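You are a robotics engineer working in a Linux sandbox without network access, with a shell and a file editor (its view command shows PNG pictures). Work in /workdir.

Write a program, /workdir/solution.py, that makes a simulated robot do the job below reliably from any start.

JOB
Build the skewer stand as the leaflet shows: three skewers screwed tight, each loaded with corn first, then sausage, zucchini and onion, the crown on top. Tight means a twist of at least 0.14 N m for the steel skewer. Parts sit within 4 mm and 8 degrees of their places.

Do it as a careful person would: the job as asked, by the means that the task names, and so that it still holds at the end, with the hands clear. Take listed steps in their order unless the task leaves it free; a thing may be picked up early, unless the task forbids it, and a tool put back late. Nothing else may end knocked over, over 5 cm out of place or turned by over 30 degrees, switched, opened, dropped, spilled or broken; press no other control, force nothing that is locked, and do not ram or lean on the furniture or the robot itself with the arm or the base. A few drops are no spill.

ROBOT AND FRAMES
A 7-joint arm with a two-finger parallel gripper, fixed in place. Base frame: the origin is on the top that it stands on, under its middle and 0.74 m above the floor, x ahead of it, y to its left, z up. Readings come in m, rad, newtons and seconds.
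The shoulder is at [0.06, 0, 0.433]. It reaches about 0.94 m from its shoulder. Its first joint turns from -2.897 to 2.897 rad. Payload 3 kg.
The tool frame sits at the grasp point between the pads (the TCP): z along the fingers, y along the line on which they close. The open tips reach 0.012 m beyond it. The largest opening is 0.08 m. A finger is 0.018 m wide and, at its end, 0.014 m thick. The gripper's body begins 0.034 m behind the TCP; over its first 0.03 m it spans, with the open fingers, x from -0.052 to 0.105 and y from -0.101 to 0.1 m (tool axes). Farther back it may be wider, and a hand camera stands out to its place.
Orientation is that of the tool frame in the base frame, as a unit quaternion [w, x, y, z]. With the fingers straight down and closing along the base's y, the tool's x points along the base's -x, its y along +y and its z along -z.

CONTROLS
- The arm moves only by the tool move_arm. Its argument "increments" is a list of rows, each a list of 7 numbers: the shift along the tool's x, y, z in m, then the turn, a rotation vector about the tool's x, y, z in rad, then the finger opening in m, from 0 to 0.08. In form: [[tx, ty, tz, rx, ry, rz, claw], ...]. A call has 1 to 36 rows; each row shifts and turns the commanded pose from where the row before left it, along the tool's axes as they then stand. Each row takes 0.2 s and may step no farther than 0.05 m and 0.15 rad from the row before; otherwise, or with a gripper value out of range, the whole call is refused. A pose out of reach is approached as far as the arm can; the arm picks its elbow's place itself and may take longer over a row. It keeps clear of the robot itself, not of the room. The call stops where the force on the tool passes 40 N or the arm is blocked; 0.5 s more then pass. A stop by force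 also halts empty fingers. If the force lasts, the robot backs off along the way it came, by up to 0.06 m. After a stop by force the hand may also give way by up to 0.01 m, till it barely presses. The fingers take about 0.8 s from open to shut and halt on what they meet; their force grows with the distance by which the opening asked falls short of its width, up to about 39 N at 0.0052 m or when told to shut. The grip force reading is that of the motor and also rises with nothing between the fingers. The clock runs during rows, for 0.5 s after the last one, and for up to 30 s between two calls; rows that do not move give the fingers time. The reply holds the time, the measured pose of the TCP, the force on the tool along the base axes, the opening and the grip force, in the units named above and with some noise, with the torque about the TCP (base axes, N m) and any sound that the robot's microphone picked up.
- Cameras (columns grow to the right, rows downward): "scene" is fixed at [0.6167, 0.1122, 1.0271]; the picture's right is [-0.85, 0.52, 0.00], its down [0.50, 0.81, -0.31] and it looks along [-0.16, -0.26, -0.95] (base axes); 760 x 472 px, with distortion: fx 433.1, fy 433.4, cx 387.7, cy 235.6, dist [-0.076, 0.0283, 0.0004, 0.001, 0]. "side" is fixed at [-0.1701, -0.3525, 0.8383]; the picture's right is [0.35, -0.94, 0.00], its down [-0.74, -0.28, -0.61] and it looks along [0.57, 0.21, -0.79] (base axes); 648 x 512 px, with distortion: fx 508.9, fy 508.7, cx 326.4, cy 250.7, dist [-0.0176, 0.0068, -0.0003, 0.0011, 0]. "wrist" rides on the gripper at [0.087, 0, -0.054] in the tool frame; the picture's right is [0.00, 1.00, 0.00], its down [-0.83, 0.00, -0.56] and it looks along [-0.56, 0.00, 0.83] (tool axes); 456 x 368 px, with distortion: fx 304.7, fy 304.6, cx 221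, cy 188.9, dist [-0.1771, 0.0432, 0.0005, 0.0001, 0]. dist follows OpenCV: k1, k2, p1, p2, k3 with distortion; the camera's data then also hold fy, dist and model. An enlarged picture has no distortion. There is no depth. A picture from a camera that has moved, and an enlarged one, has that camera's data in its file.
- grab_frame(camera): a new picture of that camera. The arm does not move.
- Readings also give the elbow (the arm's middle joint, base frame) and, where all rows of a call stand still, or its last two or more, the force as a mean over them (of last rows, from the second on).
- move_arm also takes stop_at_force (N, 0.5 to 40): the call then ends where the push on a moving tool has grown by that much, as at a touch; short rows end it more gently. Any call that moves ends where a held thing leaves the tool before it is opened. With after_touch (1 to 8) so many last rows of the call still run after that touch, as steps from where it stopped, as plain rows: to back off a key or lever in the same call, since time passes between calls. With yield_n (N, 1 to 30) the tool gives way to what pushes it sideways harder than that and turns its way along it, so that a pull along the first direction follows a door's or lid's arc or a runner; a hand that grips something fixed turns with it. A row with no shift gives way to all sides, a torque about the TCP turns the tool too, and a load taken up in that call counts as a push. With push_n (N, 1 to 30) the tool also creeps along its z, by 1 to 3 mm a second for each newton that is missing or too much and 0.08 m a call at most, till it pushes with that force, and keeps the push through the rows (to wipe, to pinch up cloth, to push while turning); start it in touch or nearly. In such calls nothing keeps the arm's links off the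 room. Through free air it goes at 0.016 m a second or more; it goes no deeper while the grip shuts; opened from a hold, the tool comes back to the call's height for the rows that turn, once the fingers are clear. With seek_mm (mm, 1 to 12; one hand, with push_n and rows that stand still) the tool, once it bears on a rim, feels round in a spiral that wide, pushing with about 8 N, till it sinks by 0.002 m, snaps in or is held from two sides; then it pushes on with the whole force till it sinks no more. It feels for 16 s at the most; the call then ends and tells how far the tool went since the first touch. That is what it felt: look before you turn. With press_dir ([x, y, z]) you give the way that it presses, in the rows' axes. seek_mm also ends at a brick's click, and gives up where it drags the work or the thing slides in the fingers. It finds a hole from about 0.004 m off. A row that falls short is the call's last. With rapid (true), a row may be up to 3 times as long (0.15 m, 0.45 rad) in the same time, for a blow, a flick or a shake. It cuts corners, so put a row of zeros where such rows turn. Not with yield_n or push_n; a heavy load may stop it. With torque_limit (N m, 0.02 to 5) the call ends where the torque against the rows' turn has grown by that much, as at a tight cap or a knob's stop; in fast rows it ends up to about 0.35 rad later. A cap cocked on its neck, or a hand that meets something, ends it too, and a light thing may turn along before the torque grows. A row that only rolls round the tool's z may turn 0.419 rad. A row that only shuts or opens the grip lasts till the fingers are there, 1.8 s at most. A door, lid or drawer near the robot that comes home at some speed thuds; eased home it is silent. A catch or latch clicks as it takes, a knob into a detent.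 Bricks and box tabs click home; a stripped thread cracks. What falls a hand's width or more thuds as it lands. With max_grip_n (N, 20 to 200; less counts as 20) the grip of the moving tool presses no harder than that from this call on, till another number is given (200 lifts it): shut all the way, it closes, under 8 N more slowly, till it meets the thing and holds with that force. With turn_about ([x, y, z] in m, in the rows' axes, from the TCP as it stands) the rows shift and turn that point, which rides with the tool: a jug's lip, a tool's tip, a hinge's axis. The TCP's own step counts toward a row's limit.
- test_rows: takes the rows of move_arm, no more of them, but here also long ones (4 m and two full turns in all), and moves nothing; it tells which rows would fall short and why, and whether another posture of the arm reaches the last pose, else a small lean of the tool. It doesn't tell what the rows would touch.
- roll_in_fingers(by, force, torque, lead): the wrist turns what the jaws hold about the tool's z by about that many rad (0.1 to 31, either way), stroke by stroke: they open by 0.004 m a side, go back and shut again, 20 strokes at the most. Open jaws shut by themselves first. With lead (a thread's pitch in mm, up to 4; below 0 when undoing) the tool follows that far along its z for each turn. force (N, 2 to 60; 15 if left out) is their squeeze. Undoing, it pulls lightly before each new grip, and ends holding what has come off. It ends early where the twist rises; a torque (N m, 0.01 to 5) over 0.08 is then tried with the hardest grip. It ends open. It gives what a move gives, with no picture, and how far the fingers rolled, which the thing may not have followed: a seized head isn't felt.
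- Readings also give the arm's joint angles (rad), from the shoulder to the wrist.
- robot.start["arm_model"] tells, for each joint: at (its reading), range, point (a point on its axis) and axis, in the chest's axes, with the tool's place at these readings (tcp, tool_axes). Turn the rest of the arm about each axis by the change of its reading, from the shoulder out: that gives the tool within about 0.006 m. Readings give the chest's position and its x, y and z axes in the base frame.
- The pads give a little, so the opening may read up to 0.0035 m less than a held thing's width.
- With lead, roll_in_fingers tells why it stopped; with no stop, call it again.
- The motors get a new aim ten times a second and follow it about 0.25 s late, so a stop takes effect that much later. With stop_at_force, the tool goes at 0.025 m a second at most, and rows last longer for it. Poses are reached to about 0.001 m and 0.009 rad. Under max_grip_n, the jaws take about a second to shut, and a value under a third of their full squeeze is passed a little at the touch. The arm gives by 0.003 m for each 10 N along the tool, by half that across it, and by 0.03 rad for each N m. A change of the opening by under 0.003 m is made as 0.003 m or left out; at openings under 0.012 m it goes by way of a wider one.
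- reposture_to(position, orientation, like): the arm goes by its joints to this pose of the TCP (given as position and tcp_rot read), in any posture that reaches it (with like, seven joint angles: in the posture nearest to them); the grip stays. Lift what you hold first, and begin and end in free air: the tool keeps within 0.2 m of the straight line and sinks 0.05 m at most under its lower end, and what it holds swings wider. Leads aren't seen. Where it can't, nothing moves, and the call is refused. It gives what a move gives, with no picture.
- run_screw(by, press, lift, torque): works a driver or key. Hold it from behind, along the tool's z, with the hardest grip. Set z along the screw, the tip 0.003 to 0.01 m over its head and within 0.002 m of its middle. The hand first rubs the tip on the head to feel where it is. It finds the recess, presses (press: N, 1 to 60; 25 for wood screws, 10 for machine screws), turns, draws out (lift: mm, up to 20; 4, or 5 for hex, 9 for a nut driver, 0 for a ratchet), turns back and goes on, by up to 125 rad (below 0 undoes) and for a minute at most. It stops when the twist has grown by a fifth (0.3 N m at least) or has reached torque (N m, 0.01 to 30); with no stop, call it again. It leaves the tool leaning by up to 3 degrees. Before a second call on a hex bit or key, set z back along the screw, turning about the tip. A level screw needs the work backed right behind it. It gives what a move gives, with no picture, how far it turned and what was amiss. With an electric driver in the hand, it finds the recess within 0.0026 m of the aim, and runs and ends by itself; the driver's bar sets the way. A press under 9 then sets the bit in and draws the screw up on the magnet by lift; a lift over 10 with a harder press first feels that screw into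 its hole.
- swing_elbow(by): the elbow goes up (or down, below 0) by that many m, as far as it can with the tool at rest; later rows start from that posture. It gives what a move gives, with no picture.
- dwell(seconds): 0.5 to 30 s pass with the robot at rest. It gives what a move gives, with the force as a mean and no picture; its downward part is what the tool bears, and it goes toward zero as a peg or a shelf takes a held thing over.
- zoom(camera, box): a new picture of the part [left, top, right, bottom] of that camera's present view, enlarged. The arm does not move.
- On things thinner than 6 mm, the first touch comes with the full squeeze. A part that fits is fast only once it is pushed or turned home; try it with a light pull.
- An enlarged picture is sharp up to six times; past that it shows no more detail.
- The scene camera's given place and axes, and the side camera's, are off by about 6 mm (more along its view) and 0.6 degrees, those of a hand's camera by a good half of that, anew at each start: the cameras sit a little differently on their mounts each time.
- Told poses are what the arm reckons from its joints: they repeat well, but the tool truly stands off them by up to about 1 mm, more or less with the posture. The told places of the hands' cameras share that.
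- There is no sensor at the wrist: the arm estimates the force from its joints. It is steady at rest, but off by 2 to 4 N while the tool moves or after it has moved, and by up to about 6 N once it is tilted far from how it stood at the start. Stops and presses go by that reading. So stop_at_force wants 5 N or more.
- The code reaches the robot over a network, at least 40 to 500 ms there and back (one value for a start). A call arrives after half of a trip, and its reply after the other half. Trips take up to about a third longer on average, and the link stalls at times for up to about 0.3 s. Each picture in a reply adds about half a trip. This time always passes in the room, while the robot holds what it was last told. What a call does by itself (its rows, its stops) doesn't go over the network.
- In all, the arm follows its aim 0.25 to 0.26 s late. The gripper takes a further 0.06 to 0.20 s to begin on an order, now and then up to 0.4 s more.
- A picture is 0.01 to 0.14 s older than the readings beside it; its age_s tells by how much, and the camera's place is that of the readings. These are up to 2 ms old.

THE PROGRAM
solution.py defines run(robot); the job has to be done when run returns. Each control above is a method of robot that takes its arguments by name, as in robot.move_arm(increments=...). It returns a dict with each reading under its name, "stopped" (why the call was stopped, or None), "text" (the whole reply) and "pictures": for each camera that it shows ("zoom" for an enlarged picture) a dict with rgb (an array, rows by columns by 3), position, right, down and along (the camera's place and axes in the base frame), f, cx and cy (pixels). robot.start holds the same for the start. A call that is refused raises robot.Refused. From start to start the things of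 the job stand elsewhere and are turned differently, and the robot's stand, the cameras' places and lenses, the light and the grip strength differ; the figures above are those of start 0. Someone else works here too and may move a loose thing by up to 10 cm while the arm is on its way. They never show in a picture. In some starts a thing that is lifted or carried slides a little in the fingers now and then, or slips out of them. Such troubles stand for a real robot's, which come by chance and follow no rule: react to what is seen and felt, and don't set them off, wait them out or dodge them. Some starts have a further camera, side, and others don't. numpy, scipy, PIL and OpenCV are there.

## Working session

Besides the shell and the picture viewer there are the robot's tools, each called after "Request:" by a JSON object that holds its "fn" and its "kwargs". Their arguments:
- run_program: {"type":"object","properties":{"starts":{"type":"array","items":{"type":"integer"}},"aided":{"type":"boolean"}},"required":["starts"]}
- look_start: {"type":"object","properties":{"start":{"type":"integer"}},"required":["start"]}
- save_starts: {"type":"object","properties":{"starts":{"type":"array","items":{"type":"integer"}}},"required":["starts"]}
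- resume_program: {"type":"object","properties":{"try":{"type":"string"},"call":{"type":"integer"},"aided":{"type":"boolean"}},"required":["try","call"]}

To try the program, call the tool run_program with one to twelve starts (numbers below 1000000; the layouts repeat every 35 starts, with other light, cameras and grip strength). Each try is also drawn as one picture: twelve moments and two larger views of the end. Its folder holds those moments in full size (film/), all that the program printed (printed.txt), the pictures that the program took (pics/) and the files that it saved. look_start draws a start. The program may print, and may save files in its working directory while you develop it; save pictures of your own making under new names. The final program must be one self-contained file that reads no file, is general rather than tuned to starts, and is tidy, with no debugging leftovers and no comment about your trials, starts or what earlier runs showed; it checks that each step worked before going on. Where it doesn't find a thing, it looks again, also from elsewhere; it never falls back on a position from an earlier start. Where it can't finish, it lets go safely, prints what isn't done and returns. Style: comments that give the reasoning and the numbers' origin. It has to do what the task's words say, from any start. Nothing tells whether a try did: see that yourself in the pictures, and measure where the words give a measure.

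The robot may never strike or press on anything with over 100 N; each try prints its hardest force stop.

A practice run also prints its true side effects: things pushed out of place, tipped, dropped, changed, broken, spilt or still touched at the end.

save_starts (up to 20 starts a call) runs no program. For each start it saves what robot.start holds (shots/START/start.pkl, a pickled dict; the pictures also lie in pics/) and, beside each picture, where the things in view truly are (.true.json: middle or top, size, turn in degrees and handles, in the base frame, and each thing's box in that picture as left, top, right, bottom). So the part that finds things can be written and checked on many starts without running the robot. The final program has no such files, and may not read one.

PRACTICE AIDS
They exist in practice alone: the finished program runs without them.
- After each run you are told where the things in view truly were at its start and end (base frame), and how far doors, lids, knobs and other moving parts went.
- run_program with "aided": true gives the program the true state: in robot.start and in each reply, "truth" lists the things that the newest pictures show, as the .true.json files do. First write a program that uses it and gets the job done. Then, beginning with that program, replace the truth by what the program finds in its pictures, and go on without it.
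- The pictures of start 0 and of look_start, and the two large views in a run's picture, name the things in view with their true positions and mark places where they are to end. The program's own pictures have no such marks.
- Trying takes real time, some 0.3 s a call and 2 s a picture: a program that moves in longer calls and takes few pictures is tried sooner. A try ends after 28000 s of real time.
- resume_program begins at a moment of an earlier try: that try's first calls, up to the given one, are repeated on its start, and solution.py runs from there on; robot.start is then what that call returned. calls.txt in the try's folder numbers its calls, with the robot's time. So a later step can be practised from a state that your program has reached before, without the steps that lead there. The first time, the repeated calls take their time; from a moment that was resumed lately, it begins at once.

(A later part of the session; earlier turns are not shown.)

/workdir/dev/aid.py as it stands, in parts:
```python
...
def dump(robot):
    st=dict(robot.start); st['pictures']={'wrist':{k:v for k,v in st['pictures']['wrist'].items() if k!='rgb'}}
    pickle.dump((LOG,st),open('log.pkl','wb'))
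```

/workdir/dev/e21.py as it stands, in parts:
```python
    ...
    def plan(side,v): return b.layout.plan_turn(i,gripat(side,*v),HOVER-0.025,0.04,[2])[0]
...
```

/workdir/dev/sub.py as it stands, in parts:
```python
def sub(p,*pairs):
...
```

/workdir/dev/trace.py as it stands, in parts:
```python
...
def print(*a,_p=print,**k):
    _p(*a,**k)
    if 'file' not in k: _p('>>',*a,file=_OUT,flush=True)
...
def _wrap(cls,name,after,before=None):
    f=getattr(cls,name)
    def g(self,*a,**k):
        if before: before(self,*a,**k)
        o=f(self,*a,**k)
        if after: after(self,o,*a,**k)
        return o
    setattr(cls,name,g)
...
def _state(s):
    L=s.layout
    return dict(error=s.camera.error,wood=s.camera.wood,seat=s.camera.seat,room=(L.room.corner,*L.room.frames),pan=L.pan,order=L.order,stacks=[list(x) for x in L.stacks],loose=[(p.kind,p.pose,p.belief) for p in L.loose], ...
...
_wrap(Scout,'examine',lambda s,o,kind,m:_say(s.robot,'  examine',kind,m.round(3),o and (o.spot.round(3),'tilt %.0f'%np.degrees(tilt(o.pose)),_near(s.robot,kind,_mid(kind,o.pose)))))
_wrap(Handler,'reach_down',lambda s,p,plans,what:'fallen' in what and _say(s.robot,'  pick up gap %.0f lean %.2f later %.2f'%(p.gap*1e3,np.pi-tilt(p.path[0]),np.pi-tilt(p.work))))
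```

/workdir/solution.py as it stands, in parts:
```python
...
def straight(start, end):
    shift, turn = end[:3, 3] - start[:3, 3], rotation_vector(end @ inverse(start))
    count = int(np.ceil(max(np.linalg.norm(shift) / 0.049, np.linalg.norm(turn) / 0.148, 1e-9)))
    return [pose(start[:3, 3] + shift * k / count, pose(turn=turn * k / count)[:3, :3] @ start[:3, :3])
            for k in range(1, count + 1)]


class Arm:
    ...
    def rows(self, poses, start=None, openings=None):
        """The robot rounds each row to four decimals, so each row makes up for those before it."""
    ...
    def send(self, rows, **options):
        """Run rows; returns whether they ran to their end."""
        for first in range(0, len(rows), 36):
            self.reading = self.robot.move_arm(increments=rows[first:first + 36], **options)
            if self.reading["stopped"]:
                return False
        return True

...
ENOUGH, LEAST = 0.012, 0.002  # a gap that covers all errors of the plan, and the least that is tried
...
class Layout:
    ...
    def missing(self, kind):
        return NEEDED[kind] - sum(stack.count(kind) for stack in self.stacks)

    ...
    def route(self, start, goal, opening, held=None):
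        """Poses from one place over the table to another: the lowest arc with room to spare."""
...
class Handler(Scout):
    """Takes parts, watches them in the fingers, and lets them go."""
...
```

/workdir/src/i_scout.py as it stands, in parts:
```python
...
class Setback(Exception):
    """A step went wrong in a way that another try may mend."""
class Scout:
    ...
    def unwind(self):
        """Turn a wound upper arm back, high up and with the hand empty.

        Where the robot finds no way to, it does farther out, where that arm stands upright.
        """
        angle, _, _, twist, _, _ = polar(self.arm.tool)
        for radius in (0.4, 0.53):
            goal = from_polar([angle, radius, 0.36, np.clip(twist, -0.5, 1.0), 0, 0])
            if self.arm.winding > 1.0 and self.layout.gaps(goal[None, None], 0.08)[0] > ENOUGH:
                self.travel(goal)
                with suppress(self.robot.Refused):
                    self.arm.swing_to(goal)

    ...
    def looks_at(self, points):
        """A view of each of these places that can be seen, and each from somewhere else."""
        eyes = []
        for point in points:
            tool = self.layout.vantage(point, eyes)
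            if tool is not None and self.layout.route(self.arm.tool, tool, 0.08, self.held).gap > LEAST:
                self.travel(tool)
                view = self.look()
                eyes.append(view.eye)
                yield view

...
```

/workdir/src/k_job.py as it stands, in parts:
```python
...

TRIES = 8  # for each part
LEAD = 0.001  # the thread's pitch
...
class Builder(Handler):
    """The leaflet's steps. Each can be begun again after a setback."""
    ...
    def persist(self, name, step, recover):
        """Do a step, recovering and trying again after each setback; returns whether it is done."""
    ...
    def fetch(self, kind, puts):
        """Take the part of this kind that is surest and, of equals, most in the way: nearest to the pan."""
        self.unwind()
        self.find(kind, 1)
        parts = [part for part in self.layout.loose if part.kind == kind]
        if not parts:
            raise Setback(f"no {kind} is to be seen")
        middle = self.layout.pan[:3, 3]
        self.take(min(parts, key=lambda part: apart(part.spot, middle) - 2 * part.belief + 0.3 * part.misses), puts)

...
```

```bash
cd /workdir && cut -c1-190 runs/067_start111/trace.txt
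```

```text
>> Try 1 to screw on skewer 2 failed: resumed
2/247   elbow -0.58 -> -0.15 q3 -0.39 [0.2 0.2 0.2]
9/255   follow_pan [0.2 0. ] 0.18 deg true-est [ 0.1 -0.8  0. ] tilt 0
9/255 SET_DOWN
13/267   ! stopped in row 24: touch z 0.136 F [-1.5, -1.4, -0.8]
15/269 SCREW_ON 1
20/275   locate 2 skewer True [-0.02  -0.485  0.   ] tilt 0 true-est [-68.9  66.1   0. ] tilt 0
20/275   plan gap 30 lean 0.00 r 0.49 twist 92 q3 -0.51
27/286   held o 0.0056 ref-est [-0.2  0.2 -0. ] now-ref [-0.5  0.1 -0. ] 0.0 deg s0.96 true-est [-41.6  58.7 -18.3] tilt 0
32/292   ! stopped in row 5: touch z 0.161 F [-1.4, -0.5, -0.2]
32/292   sink off [0.2 0.5] -> [0.5 0.3] z 0.0248
34/293   held o 0.0056 ref-est [-0.2  0.2 -0. ] now-ref [-0.5  0.1 -0. ] 0.0 deg s0.94 true-est [-41.   58.4 -19.5] tilt 0
39/299   ! stopped in row 13: touch z 0.153 F [-2.1, -3.3, -4.8]
39/299   sink off [-0.1  0.2] -> [ 0.2 -0.4] z 0.0168
45/340   skewer []
>> done
45/340 END real 91 cpu 2
```

```bash
cd /workdir && sed -n '128,137p' runs/064_start111/calls.txt | cut -c1-220; head -3 runs/065_start111/calls.txt | cut -c1-200;  sed -n '130,136p' runs/065_start111/calls.txt | cut -c1-200; sed -n '130,136p' runs/067_start111/calls.txt | cut -c1-200
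```

```text
128 234.1 s move_arm
129 234.2 s grab_frame
130 236.1 s move_arm
131 236.2 s test_rows
132 238.5 s move_arm
133 239.5 s move_arm
134 245.2 s move_arm
135 245.3 s grab_frame
136 252.3 s move_arm
137 252.4 s grab_frame
1 1.2 s move_arm
2 3.4 s reposture_to
3 4.2 s move_arm
130 236.1 s move_arm
131 236.2 s test_rows
132 238.5 s move_arm
133 239.5 s move_arm
134 242.9 s move_arm
135 244.1 s move_arm
136 244.2 s grab_frame
130 236.1 s move_arm
131 236.2 s test_rows
132 243.3 s move_arm
133 245.7 s move_arm
134 247.4 s swing_elbow
135 248.6 s move_arm
136 248.7 s grab_frame
```

Request:
{"fn": "resume_program", "kwargs": {"try": "064_start111", "call": 134, "aided": true}}

```text
start 111: the program ran to its end; ended at 370 s after 91 calls; force stops 0; side effects: none; picture: runs/068_start111/film.png
truly, at the start (base frame, m): skewer pan middle [0.223, -0.344, 0.013], turned -174.0 degrees; corn wheel middle [0.385, -0.366, 0.023], turned 63.0 degrees; sausage slice middle [0.503, -0.542, 0.013], turned 51.0 degrees; zucchini slice middle [0.606, -0.243, 0.011], turned 159.0 degrees; onion slice middle [0.578, -0.554, 0.012], turned 112.0 degrees; corn wheel middle [0.445, -0.094, 0.014], turned 30.0 degrees; sausage slice middle [0.566, -0.161, 0.013], turned 85.0 degrees; zucchini slice middle [0.62, -0.397, 0.011], turned -29.0 degrees; onion slice middle [0.475, -0.24, 0.021], turned -169.0 degrees; corn wheel middle [0.266, -0.136, 0.014], turned 110.0 degrees; sausage slice middle [0.609, -0.313, 0.013], turned -154.0 degrees; zucchini slice middle [0.534, -0.347, 0.02], turned -37.0 degrees; onion slice middle [0.4, -0.284, 0.021], turned 42.0 degrees; skewer crown middle [-0.015, -0.328, 0.017], turned 174.0 degrees; steel skewer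 middle [0.064, -0.419, 0.078], turned -176.0 degrees; steel skewer middle [0.016, -0.418, 0.078], turned 175.0 degrees
truly, at the end (base frame, m): skewer pan middle [0.223, -0.343, 0.013], turned -175.0 degrees; corn wheel middle [0.385, -0.366, 0.023], turned 63.0 degrees; sausage slice middle [0.503, -0.542, 0.013], turned 51.0 degrees; zucchini slice middle [0.606, -0.243, 0.011], turned 159.0 degrees; onion slice middle [0.578, -0.554, 0.012], turned 112.0 degrees; corn wheel middle [0.445, -0.094, 0.014], turned 30.0 degrees; sausage slice middle [0.566, -0.161, 0.013], turned 85.0 degrees; zucchini slice middle [0.62, -0.397, 0.011], turned -29.0 degrees; onion slice middle [0.475, -0.24, 0.021], turned -169.0 degrees; corn wheel middle [0.266, -0.136, 0.014], turned 110.0 degrees; sausage slice middle [0.609, -0.313, 0.013], turned -154.0 degrees; zucchini slice middle [0.534, -0.347, 0.02], turned -37.0 degrees; onion slice middle [0.4, -0.284, 0.021], turned 42.0 degrees; skewer crown middle [-0.015, -0.328, 0.017], turned 174.0 degrees; steel skewer middle [0.186, -0.337, 0.092], turned -83.0 degrees; steel skewer middle [0.232, -0.346, 0.023], turned -45.0 degrees
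Try 1 to screw on skewer 2 failed: resumed
Try 2 to screw on skewer 2 failed: there is no way to grip the fallen skewer
done
```

```bash
cd /workdir && cut -c1-190 runs/068_start111/trace.txt
```

```text
>> Try 1 to screw on skewer 2 failed: resumed
3/251   elbow -1.72 -> -1.72 q3 -1.58 [0. 0. 0.]
5/252   elbow -1.72 -> -1.72 q3 -1.57 [0. 0. 0.]
7/254   elbow -1.72 -> -1.72 q3 -1.58 [0. 0. 0.]
9/255   elbow -1.72 -> -1.72 q3 -1.58 [0. 0. 0.]
12/258   elbow -1.72 -> -1.72 q3 -1.53 [0. 0. 0.]
15/261   elbow -1.71 -> -1.71 q3 -1.51 [0. 0. 0.]
18/263   elbow -1.70 -> -1.70 q3 -1.51 [0. 0. 0.]
20/264   elbow -1.71 -> -1.71 q3 -1.50 [0. 0. 0.]
23/266   elbow -1.71 -> -1.71 q3 -1.50 [0. 0. 0.]
25/268   elbow -1.71 -> -1.71 q3 -1.50 [0. 0. 0.]
27/269   elbow -1.71 -> -1.71 q3 -1.50 [0. 0. 0.]
29/270   elbow -1.70 -> -1.70 q3 -1.50 [0. 0. 0.]
31/272   elbow -1.70 -> -1.70 q3 -1.50 [0. 0. 0.]
34/274   elbow -1.71 -> -1.71 q3 -1.50 [0. 0. 0.]
37/276   elbow -1.71 -> -1.71 q3 -1.50 [0. 0. 0.]
40/278   elbow -1.70 -> -1.70 q3 -1.50 [0. 0. 0.]
42/280   elbow -1.70 -> -1.70 q3 -1.50 [0. 0. 0.]
45/282   elbow -1.71 -> -1.71 q3 -1.49 [0. 0. 0.]
48/284   elbow -1.70 -> -1.70 q3 -1.49 [0. 0. 0.]
50/286   elbow -1.70 -> -1.70 q3 -1.50 [0. 0. 0.]
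52/287   elbow -1.71 -> -1.71 q3 -1.49 [0. 0. 0.]
54/288   elbow -1.71 -> -1.71 q3 -1.49 [0. 0. 0.]
55/288   examine skewer [ 0.178 -0.397  0.014] (array([ 0.173, -0.402,  0.008]), 'tilt 83', 'true-est [5.2 1.7 4.7] tilt 90')
>> Try 2 to screw on skewer 2 failed: there is no way to grip the fallen skewer
61/293   elbow -1.71 -> -1.71 q3 -1.49 [0. 0. 0.]
65/295   elbow -1.71 -> -1.71 q3 -1.49 [0. 0. 0.]
68/297   follow_pan [ 0.2 -0.2] 0.18 deg true-est [ 0.1 -0.7  0. ] tilt 0
68/297 SCREW_ON 1
69/298   elbow -1.71 -> -1.71 q3 -1.49 [0. 0. 0.]
69/298   reposture from [ 0.33 -1.72 -1.49  2.57 -1.58  1.72 -3.64]
76/311   locate 2 skewer True [-0.02  -0.485  0.   ] tilt 0 true-est [205.6 147.7  14. ] tilt 0
76/311   plan gap 30 lean 0.00 r 0.49 twist 2 q3 -0.05
83/325   held o 0.0056 ref-est [-0.1  0.1  0. ] now-ref [-0.3  0.1  0. ] 0.0 deg s0.98 true-est [-42.2  57.7 -20.2] tilt 0
85/330   ! stopped in row 17: touch z 0.1534 F [0.5, -3.4, -3.0]
85/330   sink off [-0.2  0.2] -> [ 0.6 -0.8] z 0.0171
91/370   skewer []
>> done
91/370 END real 113 cpu 11
```

```bash
cd /workdir/dev && python3 - <<'EOF'
from sub import sub
sub('src/i_scout.py','''            if tool is not None and self.layout.route(self.arm.tool, tool, 0.08, self.held).gap > LEAST:
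''','''            self.unwind()
            if tool is not None and self.layout.route(self.arm.tool, tool, 0.08, self.held).gap > LEAST:
''','''            if self.arm.winding > 1.0 and self.layout.gaps''','''            if self.arm.winding > 1.0 and not self.held and self.layout.gaps''')
sub('dev/trace.py',"_wrap(Handler,'reach_down'","""_FALLEN=[]
def _fell(s,f): _FALLEN.append((_state(s),f.kind,f.pose)); pickle.dump(_FALLEN,open('fallen.pkl','wb'))
_wrap(Handler,'stand_up',None,_fell)
_wrap(Handler,'reach_down'""")
EOF
cat > e41.py <<'EOF'
# practice rig: each part of the kinds in DROP is let go once somewhere on its way
DROP=('skewer',); _dropped=set(); _lower=Handler.lower_onto
def _drop_first(self,plan,deep):
    key=(self.held.kind,self.layout.missing(self.held.kind))
    if self.held.kind in DROP and key not in _dropped:
        _dropped.add(key); rng=np.random.default_rng(int(abs(self.layout.pan[0,3])*1e6)+len(_dropped))
        path=self.layout.route(self.arm.tool,plan.path[-1],0.01,self.held).path
        steps=[s for a,b in zip([self.arm.tool,*path],path) for s in straight(a,b)]
        high=[k for k,s in enumerate(steps) if s[2,3]>0.25] or [len(steps)-1]; k=int(rng.choice(high))
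        self.arm.opening=0.08; self.arm.send(self.arm.rows(steps[:k+3],None,[0.0]*k+[0.08]*3))
        raise Setback('dropped on purpose at %d of %d'%(k,len(steps)))
    return _lower(self,plan,deep)
Handler.lower_onto=_drop_first
def _run(robot):
    b=Builder(robot)
    for name,step in b.steps().items():
        if 'tighten' in name or name.startswith('put'): continue
        if not b.persist(name,step,b.recover): print('FAILED',name); break
    else: print('done')
EOF
cd ..; sed -i 's/^TRIES = 8 /TRIES = 8 /' src/k_job.py; python3 dev/mk.py dev/trace.py dev/e41.py; echo "TRIES=4" >> solution.py
```

```text
(no output)
```

Request:
{"fn": "run_program", "kwargs": {"starts": [112,113,114,115,116,117,118,119], "aided": true}}

```text
start 112: the program ran to its end; ended at 991 s after 394 calls; force stops 0; side effects: none; picture: runs/069_start112/film.png
truly, at the start (base frame, m): skewer pan middle [0.312, -0.311, 0.013], turned -176.0 degrees; corn wheel middle [0.71, -0.324, 0.014], turned 106.0 degrees; sausage slice middle [0.548, -0.409, 0.022], turned 176.0 degrees; zucchini slice middle [0.578, -0.225, 0.02], turned 131.0 degrees; onion slice middle [0.48, -0.308, 0.021], turned 100.0 degrees; corn wheel middle [0.668, -0.093, 0.014], turned 138.0 degrees; sausage slice middle [0.314, -0.452, 0.013], turned -112.0 degrees; zucchini slice middle [0.388, -0.127, 0.011], turned -93.0 degrees; onion slice middle [0.717, -0.45, 0.012], turned 117.0 degrees; corn wheel middle [0.506, -0.111, 0.014], turned -91.0 degrees; sausage slice middle [0.209, -0.448, 0.013], turned -98.0 degrees; zucchini slice middle [0.467, -0.393, 0.02], turned 113.0 degrees; onion slice middle [0.647, -0.533, 0.012], turned 161.0 degrees; skewer crown middle [0.119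, -0.296, 0.017], turned 175.0 degrees; steel skewer middle [0.172, -0.394, 0.078], turned -176.0 degrees; steel skewer middle [0.104, -0.421, 0.078], turned -179.0 degrees
truly, at the end (base frame, m): skewer pan middle [0.312, -0.31, 0.013], turned -176.0 degrees; corn wheel middle [0.71, -0.324, 0.014], turned 106.0 degrees; sausage slice middle [0.548, -0.409, 0.022], turned 176.0 degrees; zucchini slice middle [0.578, -0.225, 0.02], turned 131.0 degrees; onion slice middle [0.48, -0.308, 0.021], turned 100.0 degrees; corn wheel middle [0.668, -0.093, 0.014], turned 138.0 degrees; sausage slice middle [0.314, -0.452, 0.013], turned -112.0 degrees; zucchini slice middle [0.388, -0.127, 0.011], turned -93.0 degrees; onion slice middle [0.717, -0.45, 0.012], turned 117.0 degrees; corn wheel middle [0.506, -0.111, 0.014], turned -91.0 degrees; sausage slice middle [0.209, -0.448, 0.013], turned -98.0 degrees; zucchini slice middle [0.467, -0.393, 0.02], turned 113.0 degrees; onion slice middle [0.647, -0.533, 0.012], turned 161.0 degrees; skewer crown middle [0.119, -0.296, 0.017], turned 175.0 degrees; steel skewer middle [0.316, -0.363, 0.092], turned 103.0 degrees; steel skewer middle [0.275, -0.303, 0.092], turned -76.0 degrees
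Try 1 to screw on skewer 1 failed: dropped on purpose at 0 of 36
Try 1 to screw on skewer 2 failed: dropped on purpose at 1 of 17
Try 2 to screw on skewer 2 failed: stopped in row 5: the held thing left the tool; the commanded pose is now the measured one
Try 1 to screw on skewer 3 failed: dropped on purpose at 14 of 24
done

start 113: the program ran to its end; ended at 1085 s after 400 calls; force stops 2, the hardest at 42 N; side effects: sk rod2 is still touched; picture: runs/069_start113/film.png
truly, at the start (base frame, m): skewer pan middle [0.289, 0.331, 0.013], turned -92.0 degrees; corn wheel middle [0.281, 0.576, 0.023], turned -11.0 degrees; sausage slice middle [0.139, 0.598, 0.013], turned -38.0 degrees; zucchini slice middle [0.435, 0.728, 0.011], turned -8.0 degrees; onion slice middle [0.143, 0.684, 0.012], turned 34.0 degrees; corn wheel middle [0.313, 0.504, 0.023], turned -83.0 degrees; sausage slice middle [0.314, 0.733, 0.013], turned 137.0 degrees; zucchini slice middle [0.055, 0.601, 0.011], turned 5.0 degrees; onion slice middle [0.438, 0.601, 0.021], turned -59.0 degrees; corn wheel middle [0.086, 0.507, 0.014], turned 0.0 degrees; sausage slice middle [0.43, 0.329, 0.013], turned -61.0 degrees; zucchini slice middle [0.076, 0.389, 0.011], turned 105.0 degrees; onion slice middle [0.409, 0.472, 0.021], turned 126.0 degrees; skewer crown middle [0.229, 0.107, 0.017], turned -93.0 degrees; steel skewer middle [0.422, 0.182, 0.078], turned -107.0 degrees; steel skewer middle [0.354, 0.053, 0.078], turned -85.0 degrees
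truly, at the end (base frame, m): skewer pan middle [0.287, 0.326, 0.013], turned -92.0 degrees; corn wheel middle [0.281, 0.576, 0.023], turned -11.0 degrees; sausage slice middle [0.139, 0.598, 0.013], turned -38.0 degrees; zucchini slice middle [0.435, 0.728, 0.011], turned -8.0 degrees; onion slice middle [0.143, 0.684, 0.012], turned 34.0 degrees; corn wheel middle [0.313, 0.504, 0.023], turned -83.0 degrees; sausage slice middle [0.314, 0.733, 0.013], turned 137.0 degrees; zucchini slice middle [0.055, 0.601, 0.011], turned 5.0 degrees; onion slice middle [0.438, 0.601, 0.021], turned -59.0 degrees; corn wheel middle [0.086, 0.507, 0.014], turned 0.0 degrees; sausage slice middle [0.43, 0.329, 0.013], turned -61.0 degrees; zucchini slice middle [0.076, 0.389, 0.011], turned 105.0 degrees; onion slice middle [0.409, 0.472, 0.021], turned 126.0 degrees; skewer crown middle [0.229, 0.107, 0.017], turned -93.0 degrees; steel skewer middle [0.276, 0.29, 0.095], turned 143.0 degrees; steel skewer middle [0.419, -0.002, 0.078], turned -62.0 degrees
Try 1 to screw on skewer 1 failed: dropped on purpose at 36 of 39
Try 2 to screw on skewer 1 failed: the skewer has slid in the fingers
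Try 3 to screw on skewer 1 failed: stopped in row 23: the force on the tool passed its limit at 40 N (the readings are from after the stop); the commanded pose is now the measured one
Try 4 to screw on skewer 1 failed: stopped in row 15: the force on the tool passed its limit at 42 N (the readings are from after the stop); the commanded pose is now the measured one
FAILED screw on skewer 1

start 114: the program ran to its end; ended at 4642 s after 1617 calls; force stops 0; side effects: none; picture: runs/069_start114/film.png
truly, at the start (base frame, m): skewer pan middle [0.32, -0.313, 0.013], turned -169.0 degrees; corn wheel middle [0.628, -0.225, 0.023], turned 180.0 degrees; sausage slice middle [0.729, -0.353, 0.013], turned 123.0 degrees; zucchini slice middle [0.642, -0.116, 0.011], turned -27.0 degrees; onion slice middle [0.621, -0.476, 0.021], turned -65.0 degrees; corn wheel middle [0.5, -0.299, 0.023], turned -88.0 degrees; sausage slice middle [0.385, -0.461, 0.013], turned -109.0 degrees; zucchini slice middle [0.541, -0.113, 0.011], turned 71.0 degrees; onion slice middle [0.553, -0.445, 0.021], turned -89.0 degrees; corn wheel middle [0.467, -0.198, 0.023], turned -179.0 degrees; sausage slice middle [0.495, -0.441, 0.022], turned -151.0 degrees; zucchini slice middle [0.707, -0.463, 0.011], turned 176.0 degrees; onion slice middle [0.56, -0.236, 0.021], turned 94.0 degrees; skewer crown middle [0.143, -0.276, 0.017], turned 173.0 degrees; steel skewer middle [0.176, -0.417, 0.078], turned 156.0 degrees; steel skewer middle [0.115, -0.403, 0.078], turned -164.0 degrees
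truly, at the end (base frame, m): skewer pan middle [0.32, -0.312, 0.013], turned -169.0 degrees; corn wheel middle [0.628, -0.225, 0.023], turned 180.0 degrees; sausage slice middle [0.729, -0.353, 0.013], turned 123.0 degrees; zucchini slice middle [0.642, -0.116, 0.011], turned -27.0 degrees; onion slice middle [0.621, -0.476, 0.021], turned -65.0 degrees; corn wheel middle [0.5, -0.299, 0.023], turned -88.0 degrees; sausage slice middle [0.385, -0.461, 0.013], turned -109.0 degrees; zucchini slice middle [0.541, -0.113, 0.011], turned 71.0 degrees; onion slice middle [0.553, -0.445, 0.021], turned -89.0 degrees; corn wheel middle [0.467, -0.198, 0.023], turned -179.0 degrees; sausage slice middle [0.495, -0.441, 0.022], turned -151.0 degrees; zucchini slice middle [0.707, -0.463, 0.011], turned 176.0 degrees; onion slice middle [0.56, -0.236, 0.021], turned 94.0 degrees; skewer crown middle [0.143, -0.276, 0.017], turned 173.0 degrees; steel skewer middle [0.33, -0.365, 0.092], turned -58.0 degrees; steel skewer middle [0.282, -0.31, 0.092], turned -5.0 degrees
Try 1 to screw on skewer 1 failed: dropped on purpose at 12 of 28
Try 2 to screw on skewer 1 failed: there is no way to grip the fallen skewer
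Try 1 to screw on skewer 2 failed: dropped on purpose at 17 of 24
Try 2 to screw on skewer 2 failed: there is no way to grip the fallen skewer
Try 1 to screw on skewer 3 failed: the skewer is not where it was
Try 2 to screw on skewer 3 failed: the skewer is not where it was
Try 3 to screw on skewer 3 failed: the skewer is not where it was
Try 4 to screw on skewer 3 failed: the skewer is not where it was
FAILED screw on skewer 3

start 115: the program ran to its end; ended at 1210 s after 638 calls; force stops 0; side effects: sk rod2 is still touched; picture: runs/069_start115/film.png
truly, at the start (base frame, m): skewer pan middle [0.344, -0.277, 0.013], turned -178.0 degrees; corn wheel middle [0.602, -0.073, 0.014], turned -136.0 degrees; sausage slice middle [0.376, -0.409, 0.013], turned -92.0 degrees; zucchini slice middle [0.705, -0.192, 0.011], turned 113.0 degrees; onion slice middle [0.669, -0.509, 0.012], turned 5.0 degrees; corn wheel middle [0.606, -0.152, 0.023], turned -95.0 degrees; sausage slice middle [0.621, -0.329, 0.022], turned 60.0 degrees; zucchini slice middle [0.72, -0.304, 0.011], turned 83.0 degrees; onion slice middle [0.494, -0.087, 0.012], turned 22.0 degrees; corn wheel middle [0.382, -0.097, 0.014], turned -57.0 degrees; sausage slice middle [0.605, -0.481, 0.013], turned -65.0 degrees; zucchini slice middle [0.597, -0.221, 0.02], turned -25.0 degrees; onion slice middle [0.529, -0.321, 0.021], turned -90.0 degrees; skewer crown middle [0.113, -0.178, 0.017], turned -156.0 degrees; steel skewer middle [0.202, -0.4, 0.078], turned -165.0 degrees; steel skewer middle [0.134, -0.356, 0.078], turned -152.0 degrees
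truly, at the end (base frame, m): skewer pan middle [0.344, -0.277, 0.013], turned -178.0 degrees; corn wheel middle [0.602, -0.073, 0.014], turned -136.0 degrees; sausage slice middle [0.376, -0.409, 0.013], turned -92.0 degrees; zucchini slice middle [0.705, -0.192, 0.011], turned 113.0 degrees; onion slice middle [0.669, -0.509, 0.012], turned 5.0 degrees; corn wheel middle [0.606, -0.152, 0.023], turned -95.0 degrees; sausage slice middle [0.621, -0.329, 0.022], turned 60.0 degrees; zucchini slice middle [0.72, -0.304, 0.011], turned 83.0 degrees; onion slice middle [0.494, -0.087, 0.012], turned 22.0 degrees; corn wheel middle [0.382, -0.097, 0.014], turned -57.0 degrees; sausage slice middle [0.605, -0.481, 0.013], turned -65.0 degrees; zucchini slice middle [0.597, -0.221, 0.02], turned -25.0 degrees; onion slice middle [0.529, -0.321, 0.021], turned -90.0 degrees; skewer crown middle [0.113, -0.178, 0.017], turned -156.0 degrees; steel skewer middle [0.295, -0.292, 0.086], turned 11.0 degrees; steel skewer middle [0.438, 0.098, 0.008], turned -2.0 degrees
Try 1 to screw on skewer 1 failed: dropped on purpose at 25 of 34
Try 2 to screw on skewer 1 failed: the skewer does not go on
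Try 3 to screw on skewer 1 failed: the skewer is not where it was
Try 4 to screw on skewer 1 failed: the skewer does not go on
FAILED screw on skewer 1

start 116: the program ran to its end; ended at 1006 s after 424 calls; force stops 2, the hardest at 40 N; side effects: none; picture: runs/069_start116/film.png
truly, at the start (base frame, m): skewer pan middle [0.377, -0.297, 0.013], turned -176.0 degrees; corn wheel middle [0.748, -0.22, 0.014], turned 16.0 degrees; sausage slice middle [0.658, -0.517, 0.013], turned -176.0 degrees; zucchini slice middle [0.756, -0.293, 0.011], turned -93.0 degrees; onion slice middle [0.721, -0.384, 0.019], turned -2.0 degrees; corn wheel middle [0.52, -0.313, 0.023], turned -14.0 degrees; sausage slice middle [0.558, -0.092, 0.013], turned 5.0 degrees; zucchini slice middle [0.768, -0.133, 0.011], turned 49.0 degrees; onion slice middle [0.663, -0.244, 0.021], turned 106.0 degrees; corn wheel middle [0.608, -0.175, 0.023], turned -2.0 degrees; sausage slice middle [0.682, -0.083, 0.013], turned -56.0 degrees; zucchini slice middle [0.364, -0.113, 0.011], turned 59.0 degrees; onion slice middle [0.572, -0.242, 0.021], turned 7.0 degrees; skewer crown middle [0.153, -0.258, 0.017], turned 178.0 degrees; steel skewer middle [0.244, -0.341, 0.078], turned -156.0 degrees; steel skewer middle [0.24, -0.412, 0.078], turned -175.0 degrees
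truly, at the end (base frame, m): skewer pan middle [0.377, -0.297, 0.013], turned -176.0 degrees; corn wheel middle [0.748, -0.22, 0.014], turned 16.0 degrees; sausage slice middle [0.658, -0.517, 0.013], turned -176.0 degrees; zucchini slice middle [0.756, -0.293, 0.011], turned -93.0 degrees; onion slice middle [0.721, -0.384, 0.019], turned -2.0 degrees; corn wheel middle [0.52, -0.313, 0.023], turned -14.0 degrees; sausage slice middle [0.558, -0.092, 0.013], turned 5.0 degrees; zucchini slice middle [0.768, -0.133, 0.011], turned 49.0 degrees; onion slice middle [0.663, -0.244, 0.021], turned 106.0 degrees; corn wheel middle [0.608, -0.175, 0.023], turned -2.0 degrees; sausage slice middle [0.682, -0.083, 0.013], turned -56.0 degrees; zucchini slice middle [0.364, -0.113, 0.011], turned 59.0 degrees; onion slice middle [0.572, -0.242, 0.021], turned 7.0 degrees; skewer crown middle [0.153, -0.258, 0.017], turned 178.0 degrees; steel skewer middle [0.34, -0.29, 0.095], turned 63.0 degrees; steel skewer middle [0.371, 0.067, 0.009], turned -159.0 degrees
Try 1 to screw on skewer 1 failed: dropped on purpose at 32 of 35
Try 2 to screw on skewer 1 failed: stopped in row 16: the force on the tool passed its limit at 40 N (the readings are from after the stop); the commanded pose is now the measured one
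Try 3 to screw on skewer 1 failed: stopped in row 17: the force on the tool passed its limit at 40 N (the readings are from after the stop); the commanded pose is now the measured one
Try 4 to screw on skewer 1 failed: stopped in row 11: the held thing left the tool; the commanded pose is now the measured one
FAILED screw on skewer 1

start 117: the program ran to its end; ended at 1232 s after 506 calls; force stops 0; side effects: none; picture: runs/069_start117/film.png
truly, at the start (base frame, m): skewer pan middle [0.33, -0.313, 0.013], turned 180.0 degrees; corn wheel middle [0.71, -0.151, 0.014], turned -156.0 degrees; sausage slice middle [0.727, -0.44, 0.013], turned -50.0 degrees; zucchini slice middle [0.552, -0.248, 0.02], turned -177.0 degrees; onion slice middle [0.472, -0.423, 0.021], turned 174.0 degrees; corn wheel middle [0.545, -0.011, 0.014], turned -147.0 degrees; sausage slice middle [0.33, -0.446, 0.013], turned 169.0 degrees; zucchini slice middle [0.395, -0.028, 0.011], turned 77.0 degrees; onion slice middle [0.603, -0.581, 0.012], turned 10.0 degrees; corn wheel middle [0.482, -0.225, 0.023], turned -100.0 degrees; sausage slice middle [0.735, -0.496, 0.013], turned -175.0 degrees; zucchini slice middle [0.48, -0.298, 0.02], turned -83.0 degrees; onion slice middle [0.717, -0.363, 0.012], turned 24.0 degrees; skewer crown middle [0.255, -0.113, 0.017], turned 10.0 degrees; steel skewer middle [0.199, -0.367, 0.078], turned 167.0 degrees; steel skewer middle [0.108, -0.366, 0.078], turned 160.0 degrees
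truly, at the end (base frame, m): skewer pan middle [0.329, -0.313, 0.013], turned -179.0 degrees; corn wheel middle [0.71, -0.151, 0.014], turned -156.0 degrees; sausage slice middle [0.727, -0.44, 0.013], turned -50.0 degrees; zucchini slice middle [0.552, -0.248, 0.02], turned -177.0 degrees; onion slice middle [0.472, -0.423, 0.021], turned 174.0 degrees; corn wheel middle [0.545, -0.011, 0.014], turned -147.0 degrees; sausage slice middle [0.33, -0.446, 0.013], turned 169.0 degrees; zucchini slice middle [0.395, -0.028, 0.011], turned 77.0 degrees; onion slice middle [0.603, -0.581, 0.012], turned 10.0 degrees; corn wheel middle [0.482, -0.225, 0.023], turned -100.0 degrees; sausage slice middle [0.735, -0.496, 0.013], turned -175.0 degrees; zucchini slice middle [0.48, -0.298, 0.02], turned -83.0 degrees; onion slice middle [0.717, -0.363, 0.012], turned 24.0 degrees; skewer crown middle [0.255, -0.113, 0.017], turned 10.0 degrees; steel skewer middle [0.33, -0.366, 0.092], turned -158.0 degrees; steel skewer middle [0.292, -0.304, 0.092], turned -74.0 degrees
Try 1 to screw on skewer 1 failed: dropped on purpose at 5 of 15
Try 2 to screw on skewer 1 failed: there is no way to grip the fallen skewer
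Try 3 to screw on skewer 1 failed: stopped in row 31: the held thing left the tool; the commanded pose is now the measured one
Try 1 to screw on skewer 2 failed: dropped on purpose at 4 of 16
Try 1 to screw on skewer 3 failed: dropped on purpose at 1 of 18
done

start 118: the program ran to its end; ended at 1917 s after 652 calls; force stops 0; side effects: none; picture: runs/069_start118/film.png
truly, at the start (base frame, m): skewer pan middle [0.28, -0.313, 0.013], turned 180.0 degrees; corn wheel middle [0.578, -0.225, 0.023], turned 180.0 degrees; sausage slice middle [0.409, -0.343, 0.022], turned -83.0 degrees; zucchini slice middle [0.644, -0.573, 0.011], turned -176.0 degrees; onion slice middle [0.428, -0.222, 0.021], turned -33.0 degrees; corn wheel middle [0.35, -0.095, 0.014], turned -15.0 degrees; sausage slice middle [0.464, -0.463, 0.022], turned -17.0 degrees; zucchini slice middle [0.662, -0.169, 0.011], turned 37.0 degrees; onion slice middle [0.238, -0.455, 0.012], turned 7.0 degrees; corn wheel middle [0.67, -0.413, 0.014], turned -55.0 degrees; sausage slice middle [0.455, -0.118, 0.013], turned 64.0 degrees; zucchini slice middle [0.504, -0.242, 0.02], turned -70.0 degrees; onion slice middle [0.655, -0.298, 0.012], turned 115.0 degrees; skewer crown middle [0.119, -0.239, 0.017], turned 156.0 degrees; steel skewer middle [0.117, -0.43, 0.078], turned -162.0 degrees; steel skewer middle [0.057, -0.443, 0.078], turned -177.0 degrees
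truly, at the end (base frame, m): skewer pan middle [0.28, -0.314, 0.013], turned -180.0 degrees; corn wheel middle [0.578, -0.225, 0.023], turned 180.0 degrees; sausage slice middle [0.409, -0.343, 0.022], turned -83.0 degrees; zucchini slice middle [0.644, -0.573, 0.011], turned -176.0 degrees; onion slice middle [0.428, -0.222, 0.021], turned -33.0 degrees; corn wheel middle [0.35, -0.095, 0.014], turned -15.0 degrees; sausage slice middle [0.464, -0.463, 0.022], turned -17.0 degrees; zucchini slice middle [0.662, -0.169, 0.011], turned 37.0 degrees; onion slice middle [0.238, -0.455, 0.012], turned 7.0 degrees; corn wheel middle [0.67, -0.413, 0.014], turned -55.0 degrees; sausage slice middle [0.455, -0.118, 0.013], turned 64.0 degrees; zucchini slice middle [0.504, -0.242, 0.02], turned -70.0 degrees; onion slice middle [0.655, -0.298, 0.012], turned 115.0 degrees; skewer crown middle [0.119, -0.239, 0.017], turned 156.0 degrees; steel skewer middle [0.243, -0.305, 0.092], turned 173.0 degrees; steel skewer middle [0.316, -0.304, 0.092], turned -8.0 degrees
Try 1 to screw on skewer 1 failed: dropped on purpose at 3 of 38
Try 2 to screw on skewer 1 failed: stopped in row 32: the held thing left the tool; the commanded pose is now the measured one
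Try 1 to screw on skewer 2 failed: dropped on purpose at 2 of 15
Try 2 to screw on skewer 2 failed: there is no way to grip the fallen skewer
Try 1 to screw on skewer 3 failed: the skewer is not where it was
Try 2 to screw on skewer 3 failed: there is no way to grip the fallen skewer
Try 3 to screw on skewer 3 failed: there is no way to grip the fallen skewer
Try 4 to screw on skewer 3 failed: there is no way to grip the fallen skewer
FAILED screw on skewer 3

start 119: the program ran to its end; ended at 4546 s after 1483 calls; force stops 0; side effects: none; picture: runs/069_start119/film.png
truly, at the start (base frame, m): skewer pan middle [0.305, 0.389, 0.013], turned -91.0 degrees; corn wheel middle [0.482, 0.717, 0.014], turned -99.0 degrees; sausage slice middle [0.356, 0.669, 0.022], turned -40.0 degrees; zucchini slice middle [0.362, 0.776, 0.011], turned -57.0 degrees; onion slice middle [0.557, 0.633, 0.012], turned -177.0 degrees; corn wheel middle [0.06, 0.607, 0.014], turned 29.0 degrees; sausage slice middle [0.094, 0.456, 0.013], turned 117.0 degrees; zucchini slice middle [0.032, 0.701, 0.011], turned -20.0 degrees; onion slice middle [0.27, 0.601, 0.021], turned 148.0 degrees; corn wheel middle [0.175, 0.532, 0.023], turned -10.0 degrees; sausage slice middle [0.253, 0.723, 0.019], turned 142.0 degrees; zucchini slice middle [0.086, 0.373, 0.011], turned 115.0 degrees; onion slice middle [0.395, 0.53, 0.021], turned 41.0 degrees; skewer crown middle [0.199, 0.156, 0.017], turned -110.0 degrees; steel skewer middle [0.396, 0.222, 0.078], turned -53.0 degrees; steel skewer middle [0.344, 0.162, 0.078], turned -104.0 degrees
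truly, at the end (base frame, m): skewer pan middle [0.305, 0.389, 0.013], turned -91.0 degrees; corn wheel middle [0.482, 0.717, 0.014], turned -99.0 degrees; sausage slice middle [0.356, 0.669, 0.022], turned -40.0 degrees; zucchini slice middle [0.362, 0.776, 0.011], turned -57.0 degrees; onion slice middle [0.557, 0.633, 0.012], turned -177.0 degrees; corn wheel middle [0.06, 0.607, 0.014], turned 29.0 degrees; sausage slice middle [0.094, 0.456, 0.013], turned 117.0 degrees; zucchini slice middle [0.032, 0.701, 0.011], turned -20.0 degrees; onion slice middle [0.27, 0.601, 0.021], turned 148.0 degrees; corn wheel middle [0.175, 0.532, 0.023], turned -10.0 degrees; sausage slice middle [0.253, 0.723, 0.019], turned 142.0 degrees; zucchini slice middle [0.086, 0.373, 0.011], turned 115.0 degrees; onion slice middle [0.395, 0.53, 0.021], turned 41.0 degrees; skewer crown middle [0.199, 0.156, 0.017], turned -110.0 degrees; steel skewer middle [0.359, 0.388, 0.092], turned 12.0 degrees; steel skewer middle [0.295, 0.353, 0.092], turned 35.0 degrees
Try 1 to screw on skewer 1 failed: dropped on purpose at 10 of 37
Try 1 to screw on skewer 2 failed: dropped on purpose at 10 of 15
Try 1 to screw on skewer 3 failed: no skewer is to be seen
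Try 2 to screw on skewer 3 failed: no skewer is to be seen
Try 3 to screw on skewer 3 failed: no skewer is to be seen
Try 4 to screw on skewer 3 failed: no skewer is to be seen
FAILED screw on skewer 3
```

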